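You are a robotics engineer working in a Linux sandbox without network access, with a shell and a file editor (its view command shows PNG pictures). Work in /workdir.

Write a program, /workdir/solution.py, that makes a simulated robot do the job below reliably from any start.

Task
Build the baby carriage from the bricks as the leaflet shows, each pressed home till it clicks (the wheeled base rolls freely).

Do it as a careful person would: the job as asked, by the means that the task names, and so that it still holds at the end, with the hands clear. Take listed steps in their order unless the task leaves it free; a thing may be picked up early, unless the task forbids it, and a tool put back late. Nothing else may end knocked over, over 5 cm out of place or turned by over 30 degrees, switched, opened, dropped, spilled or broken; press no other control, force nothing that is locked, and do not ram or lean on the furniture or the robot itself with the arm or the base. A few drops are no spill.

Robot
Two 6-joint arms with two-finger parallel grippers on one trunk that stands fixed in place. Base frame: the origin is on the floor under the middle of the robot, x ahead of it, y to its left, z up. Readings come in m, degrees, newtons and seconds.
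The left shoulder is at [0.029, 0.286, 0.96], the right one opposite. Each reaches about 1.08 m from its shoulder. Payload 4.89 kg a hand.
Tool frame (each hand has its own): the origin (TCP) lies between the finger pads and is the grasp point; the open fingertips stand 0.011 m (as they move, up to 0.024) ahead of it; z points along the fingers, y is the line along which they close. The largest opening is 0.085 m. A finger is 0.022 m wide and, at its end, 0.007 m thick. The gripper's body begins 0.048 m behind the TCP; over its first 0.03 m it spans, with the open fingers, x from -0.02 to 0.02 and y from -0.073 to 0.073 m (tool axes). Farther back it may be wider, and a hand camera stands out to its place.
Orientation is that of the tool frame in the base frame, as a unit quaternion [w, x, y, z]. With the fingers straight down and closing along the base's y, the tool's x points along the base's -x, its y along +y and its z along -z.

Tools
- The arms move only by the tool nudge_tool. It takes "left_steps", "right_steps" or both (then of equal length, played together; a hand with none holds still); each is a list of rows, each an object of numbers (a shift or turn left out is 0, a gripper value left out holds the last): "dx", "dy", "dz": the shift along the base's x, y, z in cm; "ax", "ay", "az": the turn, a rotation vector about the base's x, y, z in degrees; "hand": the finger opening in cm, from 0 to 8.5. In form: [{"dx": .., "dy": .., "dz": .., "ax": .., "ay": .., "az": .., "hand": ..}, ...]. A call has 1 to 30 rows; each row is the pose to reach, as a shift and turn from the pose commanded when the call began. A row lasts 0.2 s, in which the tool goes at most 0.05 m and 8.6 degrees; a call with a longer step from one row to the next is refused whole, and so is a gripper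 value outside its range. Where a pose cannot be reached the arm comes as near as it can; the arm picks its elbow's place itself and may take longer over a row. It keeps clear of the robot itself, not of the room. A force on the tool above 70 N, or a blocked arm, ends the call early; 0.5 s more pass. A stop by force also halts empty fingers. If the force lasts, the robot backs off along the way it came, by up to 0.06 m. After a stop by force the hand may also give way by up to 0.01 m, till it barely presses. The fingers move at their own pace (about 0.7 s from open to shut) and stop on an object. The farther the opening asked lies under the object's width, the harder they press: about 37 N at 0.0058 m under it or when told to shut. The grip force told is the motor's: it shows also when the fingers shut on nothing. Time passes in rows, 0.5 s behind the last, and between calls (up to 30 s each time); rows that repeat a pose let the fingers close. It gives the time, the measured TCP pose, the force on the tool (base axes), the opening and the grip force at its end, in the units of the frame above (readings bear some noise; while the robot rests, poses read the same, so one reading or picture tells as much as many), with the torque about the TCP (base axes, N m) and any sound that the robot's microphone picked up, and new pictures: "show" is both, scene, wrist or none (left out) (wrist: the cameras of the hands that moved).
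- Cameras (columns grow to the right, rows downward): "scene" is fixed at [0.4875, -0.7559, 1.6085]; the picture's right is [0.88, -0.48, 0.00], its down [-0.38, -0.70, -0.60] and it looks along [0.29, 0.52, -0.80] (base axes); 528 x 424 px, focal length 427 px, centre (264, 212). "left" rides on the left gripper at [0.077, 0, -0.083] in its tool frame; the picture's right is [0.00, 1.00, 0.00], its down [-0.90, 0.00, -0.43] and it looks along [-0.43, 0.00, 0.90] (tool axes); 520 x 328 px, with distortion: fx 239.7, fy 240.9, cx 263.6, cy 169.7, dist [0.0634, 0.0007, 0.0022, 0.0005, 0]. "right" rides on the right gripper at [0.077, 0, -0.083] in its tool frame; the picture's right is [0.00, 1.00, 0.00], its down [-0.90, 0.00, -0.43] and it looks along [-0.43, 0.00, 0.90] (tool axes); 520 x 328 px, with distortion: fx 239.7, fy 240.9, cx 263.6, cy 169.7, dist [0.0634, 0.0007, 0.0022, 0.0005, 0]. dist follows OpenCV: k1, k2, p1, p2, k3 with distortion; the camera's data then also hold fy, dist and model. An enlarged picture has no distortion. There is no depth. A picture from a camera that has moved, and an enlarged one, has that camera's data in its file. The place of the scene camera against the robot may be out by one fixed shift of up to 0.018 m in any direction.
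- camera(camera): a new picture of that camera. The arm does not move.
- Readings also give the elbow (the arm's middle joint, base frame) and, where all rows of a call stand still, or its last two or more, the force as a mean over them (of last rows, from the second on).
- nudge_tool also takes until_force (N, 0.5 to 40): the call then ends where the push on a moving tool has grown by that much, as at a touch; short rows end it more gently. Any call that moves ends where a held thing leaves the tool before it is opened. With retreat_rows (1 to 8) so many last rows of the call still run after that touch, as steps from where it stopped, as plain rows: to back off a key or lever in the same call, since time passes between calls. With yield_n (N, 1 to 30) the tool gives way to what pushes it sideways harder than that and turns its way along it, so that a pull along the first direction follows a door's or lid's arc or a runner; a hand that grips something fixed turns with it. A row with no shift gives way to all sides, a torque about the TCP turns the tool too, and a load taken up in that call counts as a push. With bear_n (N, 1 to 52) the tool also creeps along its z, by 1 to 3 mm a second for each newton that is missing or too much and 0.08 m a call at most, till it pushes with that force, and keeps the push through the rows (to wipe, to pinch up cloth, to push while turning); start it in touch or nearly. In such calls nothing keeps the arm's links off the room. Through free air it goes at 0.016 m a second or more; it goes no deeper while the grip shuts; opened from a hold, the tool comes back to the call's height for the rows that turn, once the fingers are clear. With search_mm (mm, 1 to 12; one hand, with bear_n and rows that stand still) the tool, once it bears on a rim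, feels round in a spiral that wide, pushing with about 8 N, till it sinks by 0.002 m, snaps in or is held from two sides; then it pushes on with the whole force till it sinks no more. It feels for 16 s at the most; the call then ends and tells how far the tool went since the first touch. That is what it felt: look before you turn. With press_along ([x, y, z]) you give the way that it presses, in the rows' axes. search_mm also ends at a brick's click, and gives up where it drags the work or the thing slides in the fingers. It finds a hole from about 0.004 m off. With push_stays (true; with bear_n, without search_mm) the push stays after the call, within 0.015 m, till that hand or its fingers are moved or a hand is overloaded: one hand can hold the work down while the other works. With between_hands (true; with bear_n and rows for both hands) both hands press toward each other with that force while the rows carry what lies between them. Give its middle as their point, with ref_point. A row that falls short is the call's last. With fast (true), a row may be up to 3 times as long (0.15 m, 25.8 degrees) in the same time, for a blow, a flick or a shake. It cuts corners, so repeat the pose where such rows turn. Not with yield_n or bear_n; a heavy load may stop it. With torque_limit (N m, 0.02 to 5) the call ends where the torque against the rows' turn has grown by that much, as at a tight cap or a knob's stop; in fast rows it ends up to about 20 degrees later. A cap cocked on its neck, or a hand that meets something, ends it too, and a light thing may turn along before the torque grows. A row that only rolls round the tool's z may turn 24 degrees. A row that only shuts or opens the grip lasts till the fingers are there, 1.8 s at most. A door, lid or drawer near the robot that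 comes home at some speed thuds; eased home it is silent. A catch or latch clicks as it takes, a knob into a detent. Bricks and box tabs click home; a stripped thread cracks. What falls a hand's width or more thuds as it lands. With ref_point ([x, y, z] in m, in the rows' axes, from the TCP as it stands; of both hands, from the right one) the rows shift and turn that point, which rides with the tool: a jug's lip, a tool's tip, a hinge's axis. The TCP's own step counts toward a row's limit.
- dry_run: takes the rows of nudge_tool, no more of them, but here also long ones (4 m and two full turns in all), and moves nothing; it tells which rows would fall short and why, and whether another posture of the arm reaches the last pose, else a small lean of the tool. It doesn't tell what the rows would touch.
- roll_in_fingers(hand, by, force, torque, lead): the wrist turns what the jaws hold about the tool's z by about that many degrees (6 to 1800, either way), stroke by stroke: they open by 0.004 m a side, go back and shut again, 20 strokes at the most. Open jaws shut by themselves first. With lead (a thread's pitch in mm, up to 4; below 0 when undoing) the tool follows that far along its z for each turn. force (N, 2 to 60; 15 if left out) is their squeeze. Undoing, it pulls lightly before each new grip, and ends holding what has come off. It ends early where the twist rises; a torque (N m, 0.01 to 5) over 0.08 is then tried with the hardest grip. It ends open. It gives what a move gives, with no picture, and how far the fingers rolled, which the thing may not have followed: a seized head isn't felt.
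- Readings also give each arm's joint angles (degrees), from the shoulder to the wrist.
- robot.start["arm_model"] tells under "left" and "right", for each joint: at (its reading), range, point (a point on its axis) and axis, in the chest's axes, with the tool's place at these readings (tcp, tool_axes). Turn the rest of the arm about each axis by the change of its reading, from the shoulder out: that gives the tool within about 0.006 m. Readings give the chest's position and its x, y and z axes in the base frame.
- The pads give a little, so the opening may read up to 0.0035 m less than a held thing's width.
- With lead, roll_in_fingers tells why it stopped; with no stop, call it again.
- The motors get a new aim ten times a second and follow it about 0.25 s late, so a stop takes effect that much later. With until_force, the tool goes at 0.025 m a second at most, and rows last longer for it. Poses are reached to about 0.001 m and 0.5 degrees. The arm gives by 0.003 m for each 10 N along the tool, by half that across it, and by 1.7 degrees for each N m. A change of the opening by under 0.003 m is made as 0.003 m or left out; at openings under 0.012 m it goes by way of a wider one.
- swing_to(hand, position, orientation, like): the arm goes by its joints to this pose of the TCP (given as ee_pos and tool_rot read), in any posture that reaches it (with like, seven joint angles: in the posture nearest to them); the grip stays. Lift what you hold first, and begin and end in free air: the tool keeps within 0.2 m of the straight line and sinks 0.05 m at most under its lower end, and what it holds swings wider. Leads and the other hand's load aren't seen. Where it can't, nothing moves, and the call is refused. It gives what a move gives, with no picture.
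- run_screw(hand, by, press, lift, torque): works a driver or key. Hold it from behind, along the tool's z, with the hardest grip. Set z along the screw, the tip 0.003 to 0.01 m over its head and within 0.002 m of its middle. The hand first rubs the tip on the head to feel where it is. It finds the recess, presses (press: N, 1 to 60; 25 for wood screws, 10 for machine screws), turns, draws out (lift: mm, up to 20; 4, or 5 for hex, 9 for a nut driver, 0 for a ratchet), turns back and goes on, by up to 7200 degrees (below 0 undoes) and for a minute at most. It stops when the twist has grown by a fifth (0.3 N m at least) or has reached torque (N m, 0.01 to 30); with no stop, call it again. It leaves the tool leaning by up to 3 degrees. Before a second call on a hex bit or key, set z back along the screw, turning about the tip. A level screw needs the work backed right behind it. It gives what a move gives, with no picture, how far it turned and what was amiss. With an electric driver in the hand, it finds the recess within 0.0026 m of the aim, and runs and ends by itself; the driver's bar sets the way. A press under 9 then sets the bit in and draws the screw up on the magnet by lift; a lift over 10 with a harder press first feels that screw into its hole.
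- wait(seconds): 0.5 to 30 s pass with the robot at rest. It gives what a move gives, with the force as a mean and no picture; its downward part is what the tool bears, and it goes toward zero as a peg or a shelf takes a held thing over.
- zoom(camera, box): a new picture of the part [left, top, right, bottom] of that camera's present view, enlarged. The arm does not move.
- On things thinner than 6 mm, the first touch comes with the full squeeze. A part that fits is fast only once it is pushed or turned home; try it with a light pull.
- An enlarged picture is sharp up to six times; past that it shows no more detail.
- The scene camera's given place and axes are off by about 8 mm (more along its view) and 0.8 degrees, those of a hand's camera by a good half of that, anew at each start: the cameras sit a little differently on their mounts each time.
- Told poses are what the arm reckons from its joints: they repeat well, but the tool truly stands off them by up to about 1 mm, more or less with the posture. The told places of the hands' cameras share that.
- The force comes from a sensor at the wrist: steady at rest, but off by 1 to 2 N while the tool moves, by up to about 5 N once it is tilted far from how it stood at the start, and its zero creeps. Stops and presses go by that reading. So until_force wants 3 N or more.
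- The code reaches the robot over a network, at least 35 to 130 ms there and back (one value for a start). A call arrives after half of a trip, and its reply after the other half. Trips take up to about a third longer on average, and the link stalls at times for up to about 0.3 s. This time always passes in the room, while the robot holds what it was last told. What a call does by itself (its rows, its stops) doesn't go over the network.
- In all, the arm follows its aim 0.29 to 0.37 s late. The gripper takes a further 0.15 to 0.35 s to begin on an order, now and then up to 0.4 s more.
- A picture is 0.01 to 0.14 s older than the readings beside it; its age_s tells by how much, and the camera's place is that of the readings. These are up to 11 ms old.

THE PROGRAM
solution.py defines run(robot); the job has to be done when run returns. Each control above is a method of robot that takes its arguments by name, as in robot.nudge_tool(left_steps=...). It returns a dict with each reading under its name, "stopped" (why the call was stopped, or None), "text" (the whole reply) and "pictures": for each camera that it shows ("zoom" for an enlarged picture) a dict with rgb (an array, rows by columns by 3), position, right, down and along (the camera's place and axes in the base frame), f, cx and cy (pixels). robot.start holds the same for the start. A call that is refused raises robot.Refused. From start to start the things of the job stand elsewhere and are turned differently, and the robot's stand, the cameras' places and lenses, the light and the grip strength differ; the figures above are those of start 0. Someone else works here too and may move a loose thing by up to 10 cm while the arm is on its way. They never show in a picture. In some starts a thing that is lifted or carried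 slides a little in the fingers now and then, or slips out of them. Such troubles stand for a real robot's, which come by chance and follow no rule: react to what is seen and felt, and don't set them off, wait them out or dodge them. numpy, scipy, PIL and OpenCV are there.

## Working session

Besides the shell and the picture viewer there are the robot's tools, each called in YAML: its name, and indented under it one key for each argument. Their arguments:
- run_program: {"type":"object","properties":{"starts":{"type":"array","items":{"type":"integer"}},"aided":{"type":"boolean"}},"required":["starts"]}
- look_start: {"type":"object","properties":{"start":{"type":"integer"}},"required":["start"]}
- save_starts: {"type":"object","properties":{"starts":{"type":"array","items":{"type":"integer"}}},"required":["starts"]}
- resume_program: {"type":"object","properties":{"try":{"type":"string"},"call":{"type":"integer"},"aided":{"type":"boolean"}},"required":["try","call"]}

Start 0 reads:
t: 0.0
left_ee_pos: [0.5338, 0.1716, 1.0803]
left_tool_rot: [0.0, 0.0, 1.0, 0.0]
left_contact_force: [0.0, 0.0, 0.0]
left_torque: [0.0, 0.0, 0.0]
left_gripper_width: 0.0852
left_finger_force: 0.0
left_joint angles: [13.2, 4.1, 0.0, 94.9, 99.0, 90.0, 13.2]
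left_elbow: [0.088, 0.406, 1.3841]
right_ee_pos: [0.5286, -0.1858, 1.0539]
right_tool_rot: [0.0, 0.0, 1.0, 0.0]
right_contact_force: [0.0, 0.0, 0.0]
right_torque: [0.0, 0.0, 0.0]
right_gripper_width: 0.0852
right_finger_force: 0.0
right_joint angles: [11.7, 3.3, 0.0, 99.7, 103.0, 90.0, 11.8]
right_elbow: [0.083, -0.4081, 1.3841]
chest position: [-0.0002, 0.0, 0.9597]
chest axes: [[1.0, 0.0, 0.0], [0.0, 1.0, 0.0], [0.0, 0.0, 1.0]]
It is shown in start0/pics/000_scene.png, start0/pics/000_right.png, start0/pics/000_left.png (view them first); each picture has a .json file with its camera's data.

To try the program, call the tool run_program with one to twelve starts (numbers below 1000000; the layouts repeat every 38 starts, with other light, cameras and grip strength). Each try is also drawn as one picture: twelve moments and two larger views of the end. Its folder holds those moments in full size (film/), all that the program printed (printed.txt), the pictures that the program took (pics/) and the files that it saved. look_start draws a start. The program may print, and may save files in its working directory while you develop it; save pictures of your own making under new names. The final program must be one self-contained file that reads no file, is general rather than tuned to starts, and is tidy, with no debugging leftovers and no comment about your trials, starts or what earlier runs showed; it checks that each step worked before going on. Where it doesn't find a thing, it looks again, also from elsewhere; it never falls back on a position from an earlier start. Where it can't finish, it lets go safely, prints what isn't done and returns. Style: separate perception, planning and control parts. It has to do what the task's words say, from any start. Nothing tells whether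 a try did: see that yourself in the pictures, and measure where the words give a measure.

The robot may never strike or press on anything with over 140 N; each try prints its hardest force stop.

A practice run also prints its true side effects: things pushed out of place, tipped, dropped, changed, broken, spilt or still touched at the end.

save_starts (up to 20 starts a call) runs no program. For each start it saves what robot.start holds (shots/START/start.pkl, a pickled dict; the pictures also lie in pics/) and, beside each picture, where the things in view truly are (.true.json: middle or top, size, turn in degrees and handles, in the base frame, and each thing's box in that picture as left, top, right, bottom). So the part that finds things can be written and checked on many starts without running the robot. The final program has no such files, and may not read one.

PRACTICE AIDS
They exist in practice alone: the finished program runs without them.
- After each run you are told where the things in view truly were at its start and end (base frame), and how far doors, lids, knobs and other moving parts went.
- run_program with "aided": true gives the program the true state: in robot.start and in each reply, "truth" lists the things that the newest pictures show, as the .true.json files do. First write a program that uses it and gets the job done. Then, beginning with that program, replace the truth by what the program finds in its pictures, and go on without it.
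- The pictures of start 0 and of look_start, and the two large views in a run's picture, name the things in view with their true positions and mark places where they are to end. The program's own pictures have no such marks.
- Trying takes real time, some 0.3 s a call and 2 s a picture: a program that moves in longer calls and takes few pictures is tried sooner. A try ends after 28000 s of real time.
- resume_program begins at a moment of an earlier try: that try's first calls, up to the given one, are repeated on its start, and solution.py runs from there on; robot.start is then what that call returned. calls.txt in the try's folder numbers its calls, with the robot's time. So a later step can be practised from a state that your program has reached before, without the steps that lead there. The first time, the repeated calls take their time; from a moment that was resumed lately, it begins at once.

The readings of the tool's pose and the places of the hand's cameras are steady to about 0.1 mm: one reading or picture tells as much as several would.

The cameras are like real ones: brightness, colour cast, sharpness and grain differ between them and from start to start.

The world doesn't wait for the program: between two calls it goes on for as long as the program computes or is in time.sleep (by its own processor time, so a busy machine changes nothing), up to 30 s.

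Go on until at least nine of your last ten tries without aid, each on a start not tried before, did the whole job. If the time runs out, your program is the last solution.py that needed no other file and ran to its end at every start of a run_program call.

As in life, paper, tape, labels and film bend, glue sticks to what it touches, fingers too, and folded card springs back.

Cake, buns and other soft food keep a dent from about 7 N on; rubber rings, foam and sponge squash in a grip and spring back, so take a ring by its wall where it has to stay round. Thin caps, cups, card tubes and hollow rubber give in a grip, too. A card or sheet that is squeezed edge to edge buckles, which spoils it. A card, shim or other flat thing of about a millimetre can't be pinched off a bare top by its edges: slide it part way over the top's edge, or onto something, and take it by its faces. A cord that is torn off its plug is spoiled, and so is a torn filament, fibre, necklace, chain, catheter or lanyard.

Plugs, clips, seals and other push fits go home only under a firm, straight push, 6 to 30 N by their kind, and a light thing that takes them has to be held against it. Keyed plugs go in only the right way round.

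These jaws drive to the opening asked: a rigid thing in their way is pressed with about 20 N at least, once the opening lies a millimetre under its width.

```bash
cd /workdir; ls -laR . | head -50; cat start0/pics/*.json; nproc; free -g; python3 -c "import numpy, scipy, cv2, PIL; print(numpy.__version__, scipy.__version__, cv2.__version__, PIL.__version__)"; python3 --version
```

```text
.:
total 16
drwxr-xr-x  4 agent agent 4096 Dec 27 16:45 .
drwxr-xr-x 22 root  root  4096 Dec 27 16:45 ..
drwxr-xr-x  2 agent agent 4096 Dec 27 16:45 pics
drwxr-xr-x  3 agent agent 4096 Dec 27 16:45 start0

./pics:
total 8
drwxr-xr-x 2 agent agent 4096 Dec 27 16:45 .
drwxr-xr-x 4 agent agent 4096 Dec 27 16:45 ..

./start0:
total 12
drwxr-xr-x 3 agent agent 4096 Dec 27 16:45 .
drwxr-xr-x 4 agent agent 4096 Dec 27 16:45 ..
drwxr-xr-x 2 agent agent 4096 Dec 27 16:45 pics

./start0/pics:
total 852
drwxr-xr-x 2 agent agent   4096 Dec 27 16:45 .
drwxr-xr-x 3 agent agent   4096 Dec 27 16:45 ..
-rw-r--r-- 1 agent agent    270 Jan  1  1970 000_left.json
-rw-r--r-- 1 agent agent 244184 Jan  1  1970 000_left.png
-rw-r--r-- 1 agent agent    269 Jan  1  1970 000_right.json
-rw-r--r-- 1 agent agent 234870 Jan  1  1970 000_right.png
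-rw-r--r-- 1 agent agent    198 Jan  1  1970 000_scene.json
-rw-r--r-- 1 agent agent 367573 Jan  1  1970 000_scene.png
{"position": [0.4559, 0.1712, 1.1631], "right": [-0.0011, 1.0, -0.0006], "down": [0.9028, 0.0013, 0.43], "along": [0.43, -0.0001, -0.9028], "f": 239.7, "cx": 263.6, "cy": 169.7, "fy": 240.9, "dist": [0.0634, 0.0007, 0.0022, 0.0005, 0], "model": "radial", "age_s": 0.131}{"position": [0.4513, -0.1858, 1.1367], "right": [0.0003, 1.0, -0.0007], "down": [0.903, 0.0, 0.4297], "along": [0.4297, -0.0007, -0.903], "f": 239.7, "cx": 263.6, "cy": 169.7, "fy": 240.9, "dist": [0.0634, 0.0007, 0.0022, 0.0005, 0], "model": "radial", "age_s": 0.122}{"position": [0.4875, -0.7559, 1.6085], "right": [0.878, -0.4787, 0.0], "down": [-0.3842, -0.7045, -0.5967], "along": [0.2857, 0.5239, -0.8024], "f": 427.2, "cx": 264.0, "cy": 212.0, "age_s": 0.117}2
               total        used        free      shared  buff/cache   available
Mem:               3           0           3           0           0           3
Swap:              0           0           0
2.3.5 1.16.1 4.12.0 12.3.0
Python 3.13.15
```

View /workdir/start0/pics/000_scene.png

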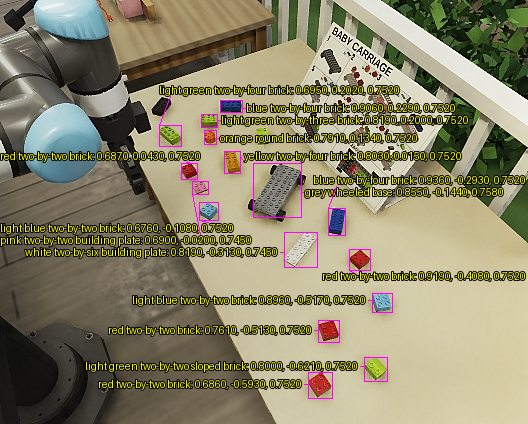

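View /workdir/start0/pics/000_right.png

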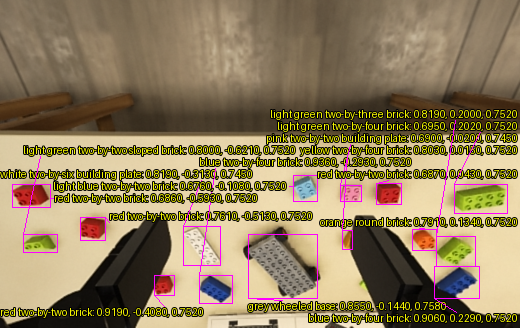

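View /workdir/start0/pics/000_left.png

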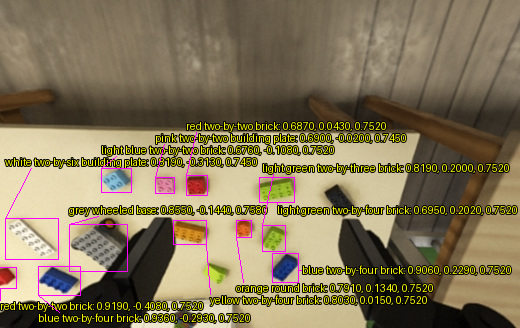

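save_starts:
  starts: [0,1,2,3,4,5,6,7,8,9,10,11,12,13,14,15,16,17,18,19]

```text
shots/0: start.pkl, pics/000_scene.true.json, pics/000_right.true.json, pics/000_left.true.json
shots/1: start.pkl, pics/000_scene.true.json, pics/000_right.true.json, pics/000_left.true.json
shots/2: start.pkl, pics/000_scene.true.json, pics/000_right.true.json, pics/000_left.true.json
shots/3: start.pkl, pics/000_scene.true.json, pics/000_right.true.json, pics/000_left.true.json
shots/4: start.pkl, pics/000_scene.true.json, pics/000_right.true.json, pics/000_left.true.json
shots/5: start.pkl, pics/000_scene.true.json, pics/000_right.true.json, pics/000_left.true.json
shots/6: start.pkl, pics/000_scene.true.json, pics/000_right.true.json, pics/000_left.true.json
shots/7: start.pkl, pics/000_scene.true.json, pics/000_right.true.json, pics/000_left.true.json
shots/8: start.pkl, pics/000_scene.true.json, pics/000_right.true.json, pics/000_left.true.json
shots/9: start.pkl, pics/000_scene.true.json, pics/000_right.true.json, pics/000_left.true.json
shots/10: start.pkl, pics/000_scene.true.json, pics/000_right.true.json, pics/000_left.true.json
shots/11: start.pkl, pics/000_scene.true.json, pics/000_right.true.json, pics/000_left.true.json
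shots/12: start.pkl, pics/000_scene.true.json, pics/000_right.true.json, pics/000_left.true.json
shots/13: start.pkl, pics/000_scene.true.json, pics/000_right.true.json, pics/000_left.true.json
shots/14: start.pkl, pics/000_scene.true.json, pics/000_right.true.json, pics/000_left.true.json
shots/15: start.pkl, pics/000_scene.true.json, pics/000_right.true.json, pics/000_left.true.json
shots/16: start.pkl, pics/000_scene.true.json, pics/000_right.true.json, pics/000_left.true.json
shots/17: start.pkl, pics/000_scene.true.json, pics/000_right.true.json, pics/000_left.true.json
shots/18: start.pkl, pics/000_scene.true.json, pics/000_right.true.json, pics/000_left.true.json
shots/19: start.pkl, pics/000_scene.true.json, pics/000_right.true.json, pics/000_left.true.json
```

look_start:
  start: 1

```text
t: 0.0
left_ee_pos: [0.6162, 0.2904, 1.0829]
left_tool_rot: [0.0, 0.0, 1.0, 0.0]
left_contact_force: [0.0, 0.0, 0.0]
left_torque: [0.0, 0.0, 0.0]
left_gripper_width: 0.0851
left_finger_force: 0.1
left_joint angles: [-0.4, 9.1, 0.0, 89.0, 98.0, 90.0, -0.4]
left_elbow: [0.1271, 0.4141, 1.38]
right_ee_pos: [0.6494, -0.2511, 1.0651]
right_tool_rot: [-0.001, 0.0, 1.0, 0.0]
right_contact_force: [0.0, 0.0, 0.0]
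right_torque: [0.0, 0.0, 0.0]
right_gripper_width: 0.0851
right_finger_force: 0.1
right_joint angles: [3.4, 15.2, 0.0, 84.0, 99.2, 90.0, 3.4]
right_elbow: [0.1711, -0.4059, 1.3699]
chest position: [-0.0002, 0.0001, 0.9598]
chest axes: [[1.0, 0.0, 0.0], [0.0, 1.0, 0.0], [0.0, 0.0, 1.0]]
pictures: runs/002_start1/pics/000_scene.png, runs/002_start1/pics/000_right.png, runs/002_start1/pics/000_left.png
```

```bash
cd /workdir; ls shots/0 shots/0/pics; python3 -c "
import pickle, json
s=pickle.load(open('shots/0/start.pkl','rb'))
for k,v in s.items():
    if k=='pictures':
        for c,p in v.items():
            print(c,{a:(b if a!='rgb' else b.shape) for a,b in p.items()})
    else: print(k,':',v)
"; cat shots/0/pics/000_scene.true.json
```

```text
shots/0:
pics
start.pkl

shots/0/pics:
000_left.json
000_left.png
000_left.true.json
000_right.json
000_right.png
000_right.true.json
000_scene.json
000_scene.png
000_scene.true.json
stopped : None
text : t: 0.0
left_ee_pos: [0.5338, 0.1716, 1.0803]
left_tool_rot: [0.0, 0.0, 1.0, 0.0]
left_contact_force: [0.0, 0.0, 0.0]
left_torque: [0.0, 0.0, 0.0]
left_gripper_width: 0.0852
left_finger_force: 0.0
left_joint angles: [13.2, 4.1, 0.0, 94.9, 99.0, 90.0, 13.2]
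left_elbow: [0.088, 0.406, 1.3841]
right_ee_pos: [0.5286, -0.1858, 1.0539]
right_tool_rot: [0.0, 0.0, 1.0, 0.0]
right_contact_force: [0.0, 0.0, 0.0]
right_torque: [0.0, 0.0, 0.0]
right_gripper_width: 0.0852
right_finger_force: 0.0
right_joint angles: [11.7, 3.3, 0.0, 99.7, 103.0, 90.0, 11.8]
right_elbow: [0.083, -0.4081, 1.3841]
chest position: [-0.0002, 0.0, 0.9597]
chest axes: [[1.0, 0.0, 0.0], [0.0, 1.0, 0.0], [0.0, 0.0, 1.0]]
t : 0.0
left_ee_pos : [0.5338, 0.1716, 1.0803]
left_tool_rot : [0.0, 0.0, 1.0, 0.0]
left_contact_force : [0.0, 0.0, 0.0]
left_torque : [0.0, 0.0, 0.0]
left_gripper_width : 0.0852
left_finger_force : 0.0
left_joint angles : [13.2, 4.1, 0.0, 94.9, 99.0, 90.0, 13.2]
left_elbow : [0.088, 0.406, 1.3841]
right_ee_pos : [0.5286, -0.1858, 1.0539]
right_tool_rot : [0.0, 0.0, 1.0, 0.0]
right_contact_force : [0.0, 0.0, 0.0]
right_torque : [0.0, 0.0, 0.0]
right_gripper_width : 0.0852
right_finger_force : 0.0
right_joint angles : [11.7, 3.3, 0.0, 99.7, 103.0, 90.0, 11.8]
right_elbow : [0.083, -0.4081, 1.3841]
chest position : [-0.0002, 0.0, 0.9597]
chest axes : [[1.0, 0.0, 0.0], [0.0, 1.0, 0.0], [0.0, 0.0, 1.0]]
scene {'position': array([ 0.4875, -0.7559,  1.6085]), 'right': array([ 0.878 , -0.4787,  0.    ]), 'down': array([-0.3842, -0.7045, -0.5967]), 'along': array([ 0.2857,  0.5239, -0.8024]), 'f': 427.2, 'cx': 264.0, 'cy': 212.0, 'age_s': 0.117, 'rgb': (424, 528, 3)}
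right {'position': array([ 0.4513, -0.1858,  1.1367]), 'right': array([ 3.e-04,  1.e+00, -7.e-04]), 'down': array([0.903 , 0.    , 0.4297]), 'along': array([ 4.297e-01, -7.000e-04, -9.030e-01]), 'f': 239.7, 'cx': 263.6, 'cy': 169.7, 'fy': 240.9, 'dist': array([0.0634, 0.0007, 0.0022, 0.0005, 0.    ]), 'model': 'radial', 'age_s': 0.122, 'rgb': (328, 520, 3)}
left {'position': array([0.4559, 0.1712, 1.1631]), 'right': array([-1.1e-03,  1.0e+00, -6.0e-04]), 'down': array([0.9028, 0.0013, 0.43  ]), 'along': array([ 4.300e-01, -1.000e-04, -9.028e-01]), 'f': 239.7, 'cx': 263.6, 'cy': 169.7, 'fy': 240.9, 'dist': array([0.0634, 0.0007, 0.0022, 0.0005, 0.    ]), 'model': 'radial', 'age_s': 0.131, 'rgb': (328, 520, 3)}
arm_model : {'left': {'at': [13.16, 4.12, 0.0, 94.91, 99.03, 90.0, 13.19], 'range': [[-170.0, 170.0], [-95.0, 112.0], [0.0, 0.0], [2.0, 164.0], [-66.0, 273.0], [-170.0, 170.0], [-175.0, 175.0]], 'point': [[0.06, 0.42, 0.0], [0.0286, 0.2856, 0.0], [0.0286, 0.2856, 0.0], [0.0882, 0.4062, 0.4239], [0.4651, 0.3181, 0.3624], [0.4362, 0.1944, 0.3624], [0.5336, 0.1716, 0.2623]], 'axis': [[0.0, 0.0, -1.0], [0.2277, 0.9737, 0.0], [0.0, 0.0, 0.0], [0.2277, 0.9737, 0.0], [-0.2277, -0.9737, 0.0], [0.9737, -0.2277, -0.0001], [0.0001, -0.0001, 1.0]], 'slides': [False, False, False, False, False, False, False], 'tcp': [0.5336, 0.1716, 0.1203], 'tool_axes': [[-1.0, -0.0005, 0.0001], [-0.0005, 1.0, 0.0001], [-0.0001, 0.0001, -1.0]]}, 'right': {'at': [11.72, 3.32, 0.0, 99.69, 102.99, 89.97, 11.77], 'range': [[-170.0, 170.0], [-95.0, 112.0], [0.0, 0.0], [2.0, 164.0], [-66.0, 273.0], [-170.0, 170.0], [-175.0, 175.0]], 'point': [[0.06, -0.42, 0.0], [0.032, -0.2849, 0.0], [0.032, -0.2849, 0.0], [0.0827, -0.4081, 0.4243], [0.4567, -0.3305, 0.336], [0.4309, -0.2062, 0.336], [0.5287, -0.1858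, 0.2359]], 'axis': [[0.0, 0.0, 1.0], [-0.2032, 0.9791, 0.0], [0.0, 0.0, 0.0], [-0.2032, 0.9791, 0.0], [0.2032, -0.9791, 0.0], [-0.9791, -0.2032, 0.0005], [-0.0005, 0.0003, -1.0]], 'slides': [False, False, False, False, False, False, False], 'tcp': [0.5286, -0.1858, 0.0939], 'tool_axes': [[-1.0, 0.0007, 0.0005], [0.0007, 1.0, 0.0003], [-0.0005, 0.0003, -1.0]]}}
{"time_s": 0.0, "things": [{"name": "grey wheeled base", "centre": [0.855, -0.144, 0.758], "size": [0.16, 0.09, 0.036], "yaw": -145.0, "tilt": 0, "foot_top_z": [0.74, 0.776], "box": [253, 163, 301, 217]}, {"name": "red two-by-two brick", "centre": [0.919, -0.408, 0.752], "size": [0.032, 0.032, 0.023], "yaw": 99.0, "tilt": 0, "foot_top_z": [0.74, 0.763], "box": [349, 249, 370, 270]}, {"name": "red two-by-two brick", "centre": [0.761, -0.513, 0.752], "size": [0.032, 0.032, 0.023], "yaw": -14.0, "tilt": 0, "foot_top_z": [0.74, 0.763], "box": [318, 320, 339, 342]}, {"name": "orange round brick", "centre": [0.791, 0.134, 0.752], "size": [0.032, 0.032, 0.023], "yaw": 101.0, "tilt": 0, "foot_top_z": [0.74, 0.763], "box": [204, 130, 216, 144]}, {"name": "white two-by-six building plate", "centre": [0.819, -0.313, 0.745], "size": [0.096, 0.032, 0.011], "yaw": -156.0, "tilt": 0, "foot_top_z": [0.74, 0.751], "box": [284, 232, 317, 267]}, {"name": "blue two-by-four brick", "centre": [0.906, 0.229, 0.752], "size": [0.064, 0.032, 0.023], "yaw": -32.0, "tilt": 0, "foot_top_z": [0.74, 0.763], "box": [220, 100, 242, 112]}, {"name": "blue two-by-four brick", "centre": [0.936, -0.293, 0.752], "size": [0.064, 0.032, 0.023], "yaw": 47.0, "tilt": 0, "foot_top_z": [0.74, 0.763], "box": [328, 208, 345, 235]}, {"name": "light blue two-by-two brick", "centre": [0.676, -0.108, 0.752], "size": [0.032, 0.032, 0.023], "yaw": -153.0, "tilt": 0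, "foot_top_z": [0.74, 0.763], "box": [199, 202, 218, 220]}, {"name": "yellow two-by-four brick", "centre": [0.803, 0.015, 0.752], "size": [0.064, 0.032, 0.023], "yaw": 74.0, "tilt": 0, "foot_top_z": [0.74, 0.763], "box": [224, 151, 240, 173]}, {"name": "light blue two-by-two brick", "centre": [0.896, -0.517, 0.752], "size": [0.032, 0.032, 0.023], "yaw": 69.0, "tilt": 0, "foot_top_z": [0.74, 0.763], "box": [372, 293, 392, 312]}, {"name": "pink two-by-two building plate", "centre": [0.69, -0.02, 0.745], "size": [0.032, 0.032, 0.011], "yaw": 178.0, "tilt": 0, "foot_top_z": [0.74, 0.751], "box": [192, 181, 208, 194]}, {"name": "red two-by-two brick", "centre": [0.687, 0.043, 0.752], "size": [0.032, 0.032, 0.023], "yaw": 93.0, "tilt": 0, "foot_top_z": [0.74, 0.763], "box": [181, 163, 197, 179]}, {"name": "light green two-by-four brick", "centre": [0.695, 0.202, 0.752], "size": [0.064, 0.032, 0.023], "yaw": 103.0, "tilt": 0, "foot_top_z": [0.74, 0.763], "box": [159, 125, 181, 146]}, {"name": "red two-by-two brick", "centre": [0.686, -0.593, 0.752], "size": [0.032, 0.032, 0.023], "yaw": 93.0, "tilt": 0, "foot_top_z": [0.74, 0.763], "box": [308, 372, 332, 398]}, {"name": "light green two-by-three brick", "centre": [0.819, 0.2, 0.752], "size": [0.048, 0.032, 0.023], "yaw": 154.0, "tilt": 0, "foot_top_z": [0.74, 0.763], "box": [201, 114, 217, 127]}, {"name": "light green two-by-two sloped brick", "centre": [0.8, -0.621, 0.752], "size": [0.032, 0.032, 0.023], "yaw": 7.0, "tilt": 0, "foot_top_z": [0.74, 0.763], "box": [364, 357, 387, 381]}]}
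```

View /workdir/runs/002_start1/pics/000_scene.png

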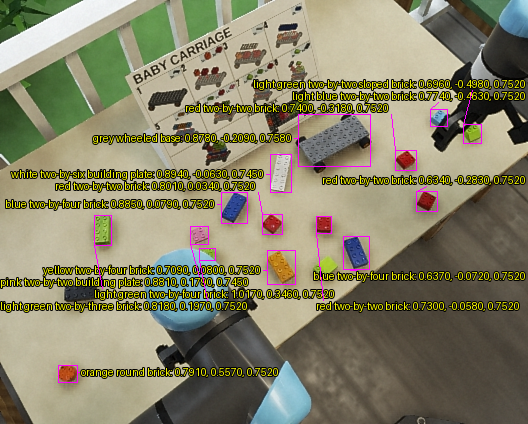

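save_starts:
  starts: [20,21,22,23,24,25,26,27,28,29,30,31,32,33,34,35,36,37]

```text
shots/20: start.pkl, pics/000_scene.true.json, pics/000_right.true.json, pics/000_left.true.json
shots/21: start.pkl, pics/000_scene.true.json, pics/000_right.true.json, pics/000_left.true.json
shots/22: start.pkl, pics/000_scene.true.json, pics/000_right.true.json, pics/000_left.true.json
shots/23: start.pkl, pics/000_scene.true.json, pics/000_right.true.json, pics/000_left.true.json
shots/24: start.pkl, pics/000_scene.true.json, pics/000_right.true.json, pics/000_left.true.json
shots/25: start.pkl, pics/000_scene.true.json, pics/000_right.true.json, pics/000_left.true.json
shots/26: start.pkl, pics/000_scene.true.json, pics/000_right.true.json, pics/000_left.true.json
shots/27: start.pkl, pics/000_scene.true.json, pics/000_right.true.json, pics/000_left.true.json
shots/28: start.pkl, pics/000_scene.true.json, pics/000_right.true.json, pics/000_left.true.json
shots/29: start.pkl, pics/000_scene.true.json, pics/000_right.true.json, pics/000_left.true.json
shots/30: start.pkl, pics/000_scene.true.json, pics/000_right.true.json, pics/000_left.true.json
shots/31: start.pkl, pics/000_scene.true.json, pics/000_right.true.json, pics/000_left.true.json
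shots/32: start.pkl, pics/000_scene.true.json, pics/000_right.true.json, pics/000_left.true.json
shots/33: start.pkl, pics/000_scene.true.json, pics/000_right.true.json, pics/000_left.true.json
shots/34: start.pkl, pics/000_scene.true.json, pics/000_right.true.json, pics/000_left.true.json
shots/35: start.pkl, pics/000_scene.true.json, pics/000_right.true.json, pics/000_left.true.json
shots/36: start.pkl, pics/000_scene.true.json, pics/000_right.true.json, pics/000_left.true.json
shots/37: start.pkl, pics/000_scene.true.json, pics/000_right.true.json, pics/000_left.true.json
```

```bash
cd /workdir; mkdir -p dev; cat > dev/tab.py <<'E'
import pickle, json, numpy as np, collections
for i in range(38):
    s=pickle.load(open(f'shots/{i}/start.pkl','rb'))
    th={}
    for c in ('scene','left','right'):
        for t in json.load(open(f'shots/{i}/pics/000_{c}.true.json'))['things']:
            th[(t['name'],tuple(t['centre']))]=t
    cnt=collections.Counter(k[0] for k in th)
    C=np.array([k[1] for k in th])
    base=[t for t in th.values() if 'base' in t['name']]
    p=s['pictures']['scene']
    print(i,len(th),'z',sorted(set(t['foot_top_z'][0] for t in th.values())),'x',C[:,0].min(),C[:,0].max(),'y',C[:,1].min(),C[:,1].max(),'base',[(b['centre'],b['yaw']) for b in base],'cam',p['position'],p['f'],p['rgb'].shape, s['chest position'], s['left_ee_pos'],s['right_ee_pos'])
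    print('    ',{k.replace('two-by-','2x').replace(' brick','').replace('building ',''):v for k,v in sorted(cnt.items())}, set(t['tilt'] for t in th.values()))
E
python3 dev/tab.py
python3 -c "
from PIL import Image
for k in range(4):
    W=Image.new('RGB',(528*4,424*3))
    for j in range(12):
        i=k*12+j
        if i<38: W.paste(Image.open(f'shots/{i}/pics/000_scene.png'),(528*(j%4),424*(j//4)))
    W.save(f'dev/sheet{k}.png')
"
```

```text
0 16 z [0.74] x 0.676 0.936 y -0.621 0.229 base [([0.855, -0.144, 0.758], -145.0)] cam [ 0.4875 -0.7559  1.6085] 427.2 (424, 528, 3) [-0.0002, 0.0, 0.9597] [0.5338, 0.1716, 1.0803] [0.5286, -0.1858, 1.0539]
     {'blue 2xfour': 2, 'grey wheeled base': 1, 'light blue 2xtwo': 2, 'light green 2xfour': 1, 'light green 2xthree': 1, 'light green 2xtwo sloped': 1, 'orange round': 1, 'pink 2xtwo plate': 1, 'red 2xtwo': 4, 'white 2xsix plate': 1, 'yellow 2xfour': 1} {0}
1 16 z [0.74] x 0.634 1.017 y -0.498 0.557 base [([0.878, -0.209, 0.758], -96.0)] cam [0.4616 0.3002 1.8453] 518.4 (424, 528, 3) [-0.0002, 0.0001, 0.9598] [0.6162, 0.2904, 1.0829] [0.6494, -0.2511, 1.0651]
     {'blue 2xfour': 2, 'grey wheeled base': 1, 'light blue 2xtwo': 2, 'light green 2xfour': 1, 'light green 2xthree': 1, 'light green 2xtwo sloped': 1, 'orange round': 1, 'pink 2xtwo plate': 1, 'red 2xtwo': 4, 'white 2xsix plate': 1, 'yellow 2xfour': 1} {0}
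2 16 z [0.74] x 0.646 0.956 y -0.378 0.433 base [([0.815, -0.092, 0.758], 77.0)] cam [ 0.784  -0.7319  1.4044] 414.3 (424, 528, 3) [-0.0, -0.0001, 0.9601] [0.6699, 0.3267, 1.0365] [0.6372, -0.2459, 1.072]
     {'blue 2xfour': 2, 'grey wheeled base': 1, 'light blue 2xtwo': 2, 'light green 2xfour': 1, 'light green 2xthree': 1, 'light green 2xtwo sloped': 1, 'orange round': 1, 'pink 2xtwo plate': 1, 'red 2xtwo': 4, 'white 2xsix plate': 1, 'yellow 2xfour': 1} {0}
3 16 z [0.74] x 0.648 0.959 y -0.363 0.493 base [([0.852, -0.13, 0.758], -91.0)] cam [0.5012 0.8065 1.4364] 422.7 (424, 528, 3) [-0.0001, 0.0001, 0.96] [0.5355, 0.166, 1.0908] [0.6809, -0.3909, 1.0813]
     {'blue 2xfour': 2, 'grey wheeled base': 1, 'light blue 2xtwo': 2, 'light green 2xfour': 1, 'light green 2xthree': 1, 'light green 2xtwo sloped': 1, 'orange round': 1, 'pink 2xtwo plate': 1, 'red 2xtwo': 4, 'white 2xsix plate': 1, 'yellow 2xfour': 1} {0}
4 16 z [0.74] x 0.656 0.991 y -0.524 0.234 base [([0.841, -0.061, 0.758], -8.0)] cam [ 0.5123 -0.7729  1.541 ] 463.1 (424, 528, 3) [0.0, 0.0, 0.96] [0.6706, 0.2302, 1.0426] [0.6221, -0.2113, 1.073]
     {'blue 2xfour': 2, 'grey wheeled base': 1, 'light blue 2xtwo': 2, 'light green 2xfour': 1, 'light green 2xthree': 1, 'light green 2xtwo sloped': 1, 'orange round': 1, 'pink 2xtwo plate': 1, 'red 2xtwo': 4, 'white 2xsix plate': 1, 'yellow 2xfour': 1} {0}
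5 16 z [0.74] x 0.696 0.952 y -0.701 0.195 base [([0.852, -0.22, 0.758], 93.0)] cam [ 0.6408 -1.0144  1.4471] 404.9 (424, 528, 3) [-0.0001, 0.0001, 0.9601] [0.6194, 0.1937, 1.0154] [0.6297, -0.3976, 1.0003]
     {'blue 2xfour': 2, 'grey wheeled base': 1, 'light blue 2xtwo': 2, 'light green 2xfour': 1, 'light green 2xthree': 1, 'light green 2xtwo sloped': 1, 'orange round': 1, 'pink 2xtwo plate': 1, 'red 2xtwo': 4, 'white 2xsix plate': 1, 'yellow 2xfour': 1} {0}
6 16 z [0.74] x 0.669 0.966 y -0.358 0.34 base [([0.909, -0.195, 0.758], 135.0)] cam [0.6656 0.5434 1.5981] 427.7 (424, 528, 3) [-0.0002, 0.0, 0.9599] [0.6025, 0.2624, 1.029] [0.5764, -0.3348, 1.0722]
     {'blue 2xfour': 2, 'grey wheeled base': 1, 'light blue 2xtwo': 2, 'light green 2xfour': 1, 'light green 2xthree': 1, 'light green 2xtwo sloped': 1, 'orange round': 1, 'pink 2xtwo plate': 1, 'red 2xtwo': 4, 'white 2xsix plate': 1, 'yellow 2xfour': 1} {0}
7 16 z [0.74] x 0.635 1.009 y -0.455 0.351 base [([0.766, 0.043, 0.758], 88.0)] cam [ 0.1991 -0.9237  1.6027] 582.5 (424, 528, 3) [0.0001, 0.0001, 0.96] [0.6913, 0.3339, 1.0371] [0.6452, -0.1968, 1.0672]
     {'blue 2xfour': 2, 'grey wheeled base': 1, 'light blue 2xtwo': 2, 'light green 2xfour': 1, 'light green 2xthree': 1, 'light green 2xtwo sloped': 1, 'orange round': 1, 'pink 2xtwo plate': 1, 'red 2xtwo': 4, 'white 2xsix plate': 1, 'yellow 2xfour': 1} {0}
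8 16 z [0.74] x 0.672 0.938 y -0.458 0.468 base [([0.865, -0.086, 0.758], -162.0)] cam [ 0.2182 -0.6263  1.4268] 582.5 (424, 528, 3) [-0.0001, 0.0001, 0.96] [0.6533, 0.2368, 1.0093] [0.6712, -0.3373, 1.0796]
     {'blue 2xfour': 2, 'grey wheeled base': 1, 'light blue 2xtwo': 2, 'light green 2xfour': 1, 'light green 2xthree': 1, 'light green 2xtwo sloped': 1, 'orange round': 1, 'pink 2xtwo plate': 1, 'red 2xtwo': 4, 'white 2xsix plate': 1, 'yellow 2xfour': 1} {0}
9 16 z [0.74] x 0.621 0.991 y -0.403 0.443 base [([0.843, -0.002, 0.758], -99.0)] cam [ 0.6549 -1.083   1.7053] 582.5 (424, 528, 3) [0.0, 0.0, 0.96] [0.5771, 0.3085, 1.0864] [0.5795, -0.1742, 1.0368]
     {'blue 2xfour': 2, 'grey wheeled base': 1, 'light blue 2xtwo': 2, 'light green 2xfour': 1, 'light green 2xthree': 1, 'light green 2xtwo sloped': 1, 'orange round': 1, 'pink 2xtwo plate': 1, 'red 2xtwo': 4, 'white 2xsix plate': 1, 'yellow 2xfour': 1} {0}
10 16 z [0.74] x 0.677 0.979 y -0.452 0.337 base [([0.936, 0.0, 0.758], 78.0)] cam [ 0.581  -0.8039  1.9386] 582.5 (424, 528, 3) [0.0002, -0.0002, 0.9599] [0.5095, 0.335, 1.0946] [0.5249, -0.1964, 1.1025]
     {'blue 2xfour': 2, 'grey wheeled base': 1, 'light blue 2xtwo': 2, 'light green 2xfour': 1, 'light green 2xthree': 1, 'light green 2xtwo sloped': 1, 'orange round': 1, 'pink 2xtwo plate': 1, 'red 2xtwo': 4, 'white 2xsix plate': 1, 'yellow 2xfour': 1} {0}
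11 16 z [0.74] x 0.633 0.92 y -0.382 0.418 base [([0.789, 0.067, 0.758], -4.0)] cam [ 0.5571 -0.7106  1.3836] 436.2 (424, 528, 3) [0.0002, -0.0001, 0.96] [0.4976, 0.3551, 1.0664] [0.5451, -0.1309, 1.0479]
     {'blue 2xfour': 2, 'grey wheeled base': 1, 'light blue 2xtwo': 2, 'light green 2xfour': 1, 'light green 2xthree': 1, 'light green 2xtwo sloped': 1, 'orange round': 1, 'pink 2xtwo plate': 1, 'red 2xtwo': 4, 'white 2xsix plate': 1, 'yellow 2xfour': 1} {0}
12 16 z [0.74] x 0.643 0.953 y -0.457 0.42 base [([0.89, -0.135, 0.758], -128.0)] cam [0.4186 1.0697 2.1562] 582.5 (424, 528, 3) [-0.0, 0.0, 0.96] [0.5932, 0.1893, 1.0414] [0.6894, -0.3303, 1.0288]
     {'blue 2xfour': 2, 'grey wheeled base': 1, 'light blue 2xtwo': 2, 'light green 2xfour': 1, 'light green 2xthree': 1, 'light green 2xtwo sloped': 1, 'orange round': 1, 'pink 2xtwo plate': 1, 'red 2xtwo': 4, 'white 2xsix plate': 1, 'yellow 2xfour': 1} {0}
13 16 z [0.74] x 0.615 0.885 y -0.411 0.509 base [([0.873, 0.053, 0.758], 76.0)] cam [0.5499 0.6344 1.6465] 472.9 (424, 528, 3) [-0.0002, -0.0, 0.9602] [0.5247, 0.3345, 1.029] [0.553, -0.0939, 0.9937]
     {'blue 2xfour': 2, 'grey wheeled base': 1, 'light blue 2xtwo': 2, 'light green 2xfour': 1, 'light green 2xthree': 1, 'light green 2xtwo sloped': 1, 'orange round': 1, 'pink 2xtwo plate': 1, 'red 2xtwo': 4, 'white 2xsix plate': 1, 'yellow 2xfour': 1} {0}
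14 16 z [0.74] x 0.634 0.934 y -0.42 0.456 base [([0.871, 0.049, 0.758], -94.0)] cam [0.0218 0.9492 1.5757] 582.5 (424, 528, 3) [-0.0, 0.0001, 0.9601] [0.6695, 0.3635, 1.0864] [0.5422, -0.1423, 1.1006]
     {'blue 2xfour': 2, 'grey wheeled base': 1, 'light blue 2xtwo': 2, 'light green 2xfour': 1, 'light green 2xthree': 1, 'light green 2xtwo sloped': 1, 'orange round': 1, 'pink 2xtwo plate': 1, 'red 2xtwo': 4, 'white 2xsix plate': 1, 'yellow 2xfour': 1} {0}
15 16 z [0.74] x 0.688 0.972 y -0.348 0.554 base [([0.75, -0.03, 0.758], -158.0)] cam [0.7378 0.8495 1.5028] 415.9 (424, 528, 3) [0.0, 0.0002, 0.9602] [0.5618, 0.4268, 1.0465] [0.556, -0.0687, 1.0954]
     {'blue 2xfour': 2, 'grey wheeled base': 1, 'light blue 2xtwo': 2, 'light green 2xfour': 1, 'light green 2xthree': 1, 'light green 2xtwo sloped': 1, 'orange round': 1, 'pink 2xtwo plate': 1, 'red 2xtwo': 4, 'white 2xsix plate': 1, 'yellow 2xfour': 1} {0}
16 16 z [0.74] x 0.64 0.923 y -0.521 0.281 base [([0.901, -0.148, 0.758], 93.0)] cam [0.6505 0.6043 1.4621] 461.6 (424, 528, 3) [-0.0002, 0.0, 0.9599] [0.5254, 0.1953, 1.0459] [0.588, -0.2467, 1.006]
     {'blue 2xfour': 2, 'grey wheeled base': 1, 'light blue 2xtwo': 2, 'light green 2xfour': 1, 'light green 2xthree': 1, 'light green 2xtwo sloped': 1, 'orange round': 1, 'pink 2xtwo plate': 1, 'red 2xtwo': 4, 'white 2xsix plate': 1, 'yellow 2xfour': 1} {0}
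17 16 z [0.74] x 0.606 0.976 y -0.332 0.409 base [([0.719, 0.12, 0.758], -4.0)] cam [0.3767 1.0319 2.2322] 582.5 (424, 528, 3) [-0.0001, 0.0001, 0.96] [0.5804, 0.3932, 1.0442] [0.6344, -0.1111, 1.0035]
     {'blue 2xfour': 2, 'grey wheeled base': 1, 'light blue 2xtwo': 2, 'light green 2xfour': 1, 'light green 2xthree': 1, 'light green 2xtwo sloped': 1, 'orange round': 1, 'pink 2xtwo plate': 1, 'red 2xtwo': 4, 'white 2xsix plate': 1, 'yellow 2xfour': 1} {0}
18 16 z [0.74] x 0.661 0.973 y -0.565 0.394 base [([0.714, -0.176, 0.758], -37.0)] cam [ 0.1346 -0.6623  1.4044] 540.5 (424, 528, 3) [-0.0001, 0.0, 0.96] [0.5635, 0.246, 1.0371] [0.6705, -0.3386, 1.0948]
     {'blue 2xfour': 2, 'grey wheeled base': 1, 'light blue 2xtwo': 2, 'light green 2xfour': 1, 'light green 2xthree': 1, 'light green 2xtwo sloped': 1, 'orange round': 1, 'pink 2xtwo plate': 1, 'red 2xtwo': 4, 'white 2xsix plate': 1, 'yellow 2xfour': 1} {0}
19 16 z [0.74] x 0.638 0.945 y -0.557 0.341 base [([0.706, -0.03, 0.758], 106.0)] cam [ 0.3748 -0.842   1.4966] 472.1 (424, 528, 3) [-0.0001, 0.0002, 0.9601] [0.6422, 0.2592, 1.0349] [0.6351, -0.2769, 1.0557]
     {'blue 2xfour': 2, 'grey wheeled base': 1, 'light blue 2xtwo': 2, 'light green 2xfour': 1, 'light green 2xthree': 1, 'light green 2xtwo sloped': 1, 'orange round': 1, 'pink 2xtwo plate': 1, 'red 2xtwo': 4, 'white 2xsix plate': 1, 'yellow 2xfour': 1} {0}
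20 16 z [0.74] x 0.629 0.962 y -0.463 0.495 base [([0.783, 0.053, 0.758], -18.0)] cam [ 0.6671 -0.7769  1.4466] 428.2 (424, 528, 3) [0.0002, -0.0, 0.96] [0.6025, 0.3916, 1.0315] [0.6485, -0.1642, 0.9997]
     {'blue 2xfour': 2, 'grey wheeled base': 1, 'light blue 2xtwo': 2, 'light green 2xfour': 1, 'light green 2xthree': 1, 'light green 2xtwo sloped': 1, 'orange round': 1, 'pink 2xtwo plate': 1, 'red 2xtwo': 4, 'white 2xsix plate': 1, 'yellow 2xfour': 1} {0}
21 16 z [0.74] x 0.641 0.948 y -0.518 0.391 base [([0.934, -0.088, 0.758], 57.0)] cam [0.5074 0.5935 1.6375] 466.6 (424, 528, 3) [0.0, -0.0003, 0.96] [0.5318, 0.1797, 1.0632] [0.6077, -0.2709, 1.0609]
     {'blue 2xfour': 2, 'grey wheeled base': 1, 'light blue 2xtwo': 2, 'light green 2xfour': 1, 'light green 2xthree': 1, 'light green 2xtwo sloped': 1, 'orange round': 1, 'pink 2xtwo plate': 1, 'red 2xtwo': 4, 'white 2xsix plate': 1, 'yellow 2xfour': 1} {0}
22 16 z [0.74] x 0.63 0.954 y -0.419 0.278 base [([0.658, 0.037, 0.758], -107.0)] cam [0.5224 0.7616 1.4677] 466.2 (424, 528, 3) [-0.0001, -0.0001, 0.9599] [0.5158, 0.2192, 1.0905] [0.5399, -0.1522, 1.0254]
     {'blue 2xfour': 2, 'grey wheeled base': 1, 'light blue 2xtwo': 2, 'light green 2xfour': 1, 'light green 2xthree': 1, 'light green 2xtwo sloped': 1, 'orange round': 1, 'pink 2xtwo plate': 1, 'red 2xtwo': 4, 'white 2xsix plate': 1, 'yellow 2xfour': 1} {0}
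23 16 z [0.74] x 0.66 1.02 y -0.468 0.352 base [([0.915, -0.088, 0.758], 3.0)] cam [0.7597 1.0604 1.557 ] 582.5 (424, 528, 3) [0.0, 0.0001, 0.9598] [0.6871, 0.3027, 1.0389] [0.5149, -0.2222, 1.0402]
     {'blue 2xfour': 2, 'grey wheeled base': 1, 'light blue 2xtwo': 2, 'light green 2xfour': 1, 'light green 2xthree': 1, 'light green 2xtwo sloped': 1, 'orange round': 1, 'pink 2xtwo plate': 1, 'red 2xtwo': 4, 'white 2xsix plate': 1, 'yellow 2xfour': 1} {0}
24 16 z [0.74] x 0.669 1.005 y -0.29 0.439 base [([0.922, -0.014, 0.758], 146.0)] cam [0.7419 0.8342 1.3626] 456.1 (424, 528, 3) [-0.0, 0.0001, 0.96] [0.5464, 0.2935, 1.0951] [0.7032, -0.2647, 1.0215]
     {'blue 2xfour': 2, 'grey wheeled base': 1, 'light blue 2xtwo': 2, 'light green 2xfour': 1, 'light green 2xthree': 1, 'light green 2xtwo sloped': 1, 'orange round': 1, 'pink 2xtwo plate': 1, 'red 2xtwo': 4, 'white 2xsix plate': 1, 'yellow 2xfour': 1} {0}
25 16 z [0.74] x 0.645 0.916 y -0.378 0.512 base [([0.779, -0.088, 0.758], -90.0)] cam [ 0.3481 -0.2544  2.1036] 582.5 (424, 528, 3) [0.0, 0.0001, 0.96] [0.6267, 0.3143, 1.0111] [0.6021, -0.2261, 1.0023]
     {'blue 2xfour': 2, 'grey wheeled base': 1, 'light blue 2xtwo': 2, 'light green 2xfour': 1, 'light green 2xthree': 1, 'light green 2xtwo sloped': 1, 'orange round': 1, 'pink 2xtwo plate': 1, 'red 2xtwo': 4, 'white 2xsix plate': 1, 'yellow 2xfour': 1} {0}
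26 16 z [0.74] x 0.639 0.984 y -0.597 0.319 base [([0.848, -0.132, 0.758], 166.0)] cam [ 0.6918 -0.8976  1.5039] 387.5 (424, 528, 3) [0.0001, -0.0001, 0.96] [0.5624, 0.2747, 1.0729] [0.5321, -0.2837, 1.0843]
     {'blue 2xfour': 2, 'grey wheeled base': 1, 'light blue 2xtwo': 2, 'light green 2xfour': 1, 'light green 2xthree': 1, 'light green 2xtwo sloped': 1, 'orange round': 1, 'pink 2xtwo plate': 1, 'red 2xtwo': 4, 'white 2xsix plate': 1, 'yellow 2xfour': 1} {0}
27 16 z [0.74] x 0.669 0.983 y -0.362 0.323 base [([0.905, -0.011, 0.758], -88.0)] cam [ 0.0773 -0.8079  1.5512] 582.5 (424, 528, 3) [-0.0001, -0.0001, 0.9599] [0.6729, 0.346, 1.0398] [0.6683, -0.1908, 1.0433]
     {'blue 2xfour': 2, 'grey wheeled base': 1, 'light blue 2xtwo': 2, 'light green 2xfour': 1, 'light green 2xthree': 1, 'light green 2xtwo sloped': 1, 'orange round': 1, 'pink 2xtwo plate': 1, 'red 2xtwo': 4, 'white 2xsix plate': 1, 'yellow 2xfour': 1} {0}
28 16 z [0.74] x 0.733 1.015 y -0.436 0.362 base [([0.894, 0.072, 0.758], 91.0)] cam [ 0.5957 -0.6619  1.6023] 455.5 (424, 528, 3) [-0.0001, 0.0, 0.96] [0.6311, 0.4095, 1.1012] [0.6226, -0.2335, 1.0268]
     {'blue 2xfour': 2, 'grey wheeled base': 1, 'light blue 2xtwo': 2, 'light green 2xfour': 1, 'light green 2xthree': 1, 'light green 2xtwo sloped': 1, 'orange round': 1, 'pink 2xtwo plate': 1, 'red 2xtwo': 4, 'white 2xsix plate': 1, 'yellow 2xfour': 1} {0}
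29 16 z [0.74] x 0.683 0.958 y -0.509 0.513 base [([0.887, -0.049, 0.758], 95.0)] cam [0.5658 0.7291 1.5616] 404.3 (424, 528, 3) [-0.0001, 0.0, 0.96] [0.512, 0.3467, 1.0218] [0.5384, -0.1546, 1.0658]
     {'blue 2xfour': 2, 'grey wheeled base': 1, 'light blue 2xtwo': 2, 'light green 2xfour': 1, 'light green 2xthree': 1, 'light green 2xtwo sloped': 1, 'orange round': 1, 'pink 2xtwo plate': 1, 'red 2xtwo': 4, 'white 2xsix plate': 1, 'yellow 2xfour': 1} {0}
30 16 z [0.74] x 0.627 0.964 y -0.596 0.213 base [([0.788, -0.111, 0.758], 34.0)] cam [ 0.4134 -0.7671  1.5432] 439.0 (424, 528, 3) [0.0, -0.0001, 0.9601] [0.5354, 0.1659, 1.1017] [0.5131, -0.225, 1.0809]
     {'blue 2xfour': 2, 'grey wheeled base': 1, 'light blue 2xtwo': 2, 'light green 2xfour': 1, 'light green 2xthree': 1, 'light green 2xtwo sloped': 1, 'orange round': 1, 'pink 2xtwo plate': 1, 'red 2xtwo': 4, 'white 2xsix plate': 1, 'yellow 2xfour': 1} {0}
31 16 z [0.74] x 0.685 0.954 y -0.527 0.4 base [([0.919, -0.009, 0.758], -97.0)] cam [0.531  1.0778 2.1696] 582.5 (424, 528, 3) [-0.0003, 0.0001, 0.9599] [0.6593, 0.2722, 1.0192] [0.5764, -0.2309, 1.0175]
     {'blue 2xfour': 2, 'grey wheeled base': 1, 'light blue 2xtwo': 2, 'light green 2xfour': 1, 'light green 2xthree': 1, 'light green 2xtwo sloped': 1, 'orange round': 1, 'pink 2xtwo plate': 1, 'red 2xtwo': 4, 'white 2xsix plate': 1, 'yellow 2xfour': 1} {0}
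32 16 z [0.74] x 0.628 0.878 y -0.396 0.417 base [([0.866, -0.068, 0.758], -97.0)] cam [ 0.5446 -0.8429  1.8298] 582.5 (424, 528, 3) [0.0001, -0.0, 0.96] [0.5655, 0.2127, 1.0016] [0.5238, -0.1988, 1.0143]
     {'blue 2xfour': 2, 'grey wheeled base': 1, 'light blue 2xtwo': 2, 'light green 2xfour': 1, 'light green 2xthree': 1, 'light green 2xtwo sloped': 1, 'orange round': 1, 'pink 2xtwo plate': 1, 'red 2xtwo': 4, 'white 2xsix plate': 1, 'yellow 2xfour': 1} {0}
33 16 z [0.74] x 0.627 0.963 y -0.423 0.509 base [([0.758, -0.082, 0.758], 159.0)] cam [0.3063 0.7524 1.4008] 562.4 (424, 528, 3) [0.0001, 0.0001, 0.96] [0.6194, 0.2715, 1.0618] [0.6935, -0.2328, 1.0087]
     {'blue 2xfour': 2, 'grey wheeled base': 1, 'light blue 2xtwo': 2, 'light green 2xfour': 1, 'light green 2xthree': 1, 'light green 2xtwo sloped': 1, 'orange round': 1, 'pink 2xtwo plate': 1, 'red 2xtwo': 4, 'white 2xsix plate': 1, 'yellow 2xfour': 1} {0}
34 16 z [0.74] x 0.627 0.95 y -0.466 0.321 base [([0.935, -0.098, 0.758], -67.0)] cam [ 0.6022 -0.7872  1.4206] 423.2 (424, 528, 3) [-0.0001, -0.0001, 0.96] [0.5185, 0.2122, 1.0808] [0.6298, -0.2558, 1.0121]
     {'blue 2xfour': 2, 'grey wheeled base': 1, 'light blue 2xtwo': 2, 'light green 2xfour': 1, 'light green 2xthree': 1, 'light green 2xtwo sloped': 1, 'orange round': 1, 'pink 2xtwo plate': 1, 'red 2xtwo': 4, 'white 2xsix plate': 1, 'yellow 2xfour': 1} {0}
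35 16 z [0.74] x 0.631 1.06 y -0.326 0.519 base [([0.85, 0.053, 0.758], 146.0)] cam [ 0.7738 -0.6027  1.531 ] 439.4 (424, 528, 3) [-0.0, 0.0, 0.9599] [0.65, 0.4799, 0.9935] [0.5473, -0.1194, 1.0995]
     {'blue 2xfour': 2, 'grey wheeled base': 1, 'light blue 2xtwo': 2, 'light green 2xfour': 1, 'light green 2xthree': 1, 'light green 2xtwo sloped': 1, 'orange round': 1, 'pink 2xtwo plate': 1, 'red 2xtwo': 4, 'white 2xsix plate': 1, 'yellow 2xfour': 1} {0}
36 16 z [0.74] x 0.647 1.01 y -0.616 0.258 base [([0.916, -0.174, 0.758], 49.0)] cam [ 0.2582 -1.126   1.582 ] 582.5 (424, 528, 3) [0.0001, -0.0003, 0.9602] [0.6301, 0.2001, 1.0441] [0.6797, -0.4297, 1.036]
     {'blue 2xfour': 2, 'grey wheeled base': 1, 'light blue 2xtwo': 2, 'light green 2xfour': 1, 'light green 2xthree': 1, 'light green 2xtwo sloped': 1, 'orange round': 1, 'pink 2xtwo plate': 1, 'red 2xtwo': 4, 'white 2xsix plate': 1, 'yellow 2xfour': 1} {0}
37 16 z [0.74] x 0.622 0.932 y -0.468 0.467 base [([0.714, -0.092, 0.758], -3.0)] cam [0.4643 0.7791 1.4185] 463.0 (424, 528, 3) [0.0001, -0.0001, 0.9599] [0.5351, 0.1666, 1.0732] [0.6388, -0.2948, 1.0738]
     {'blue 2xfour': 2, 'grey wheeled base': 1, 'light blue 2xtwo': 2, 'light green 2xfour': 1, 'light green 2xthree': 1, 'light green 2xtwo sloped': 1, 'orange round': 1, 'pink 2xtwo plate': 1, 'red 2xtwo': 4, 'white 2xsix plate': 1, 'yellow 2xfour': 1} {0}
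```

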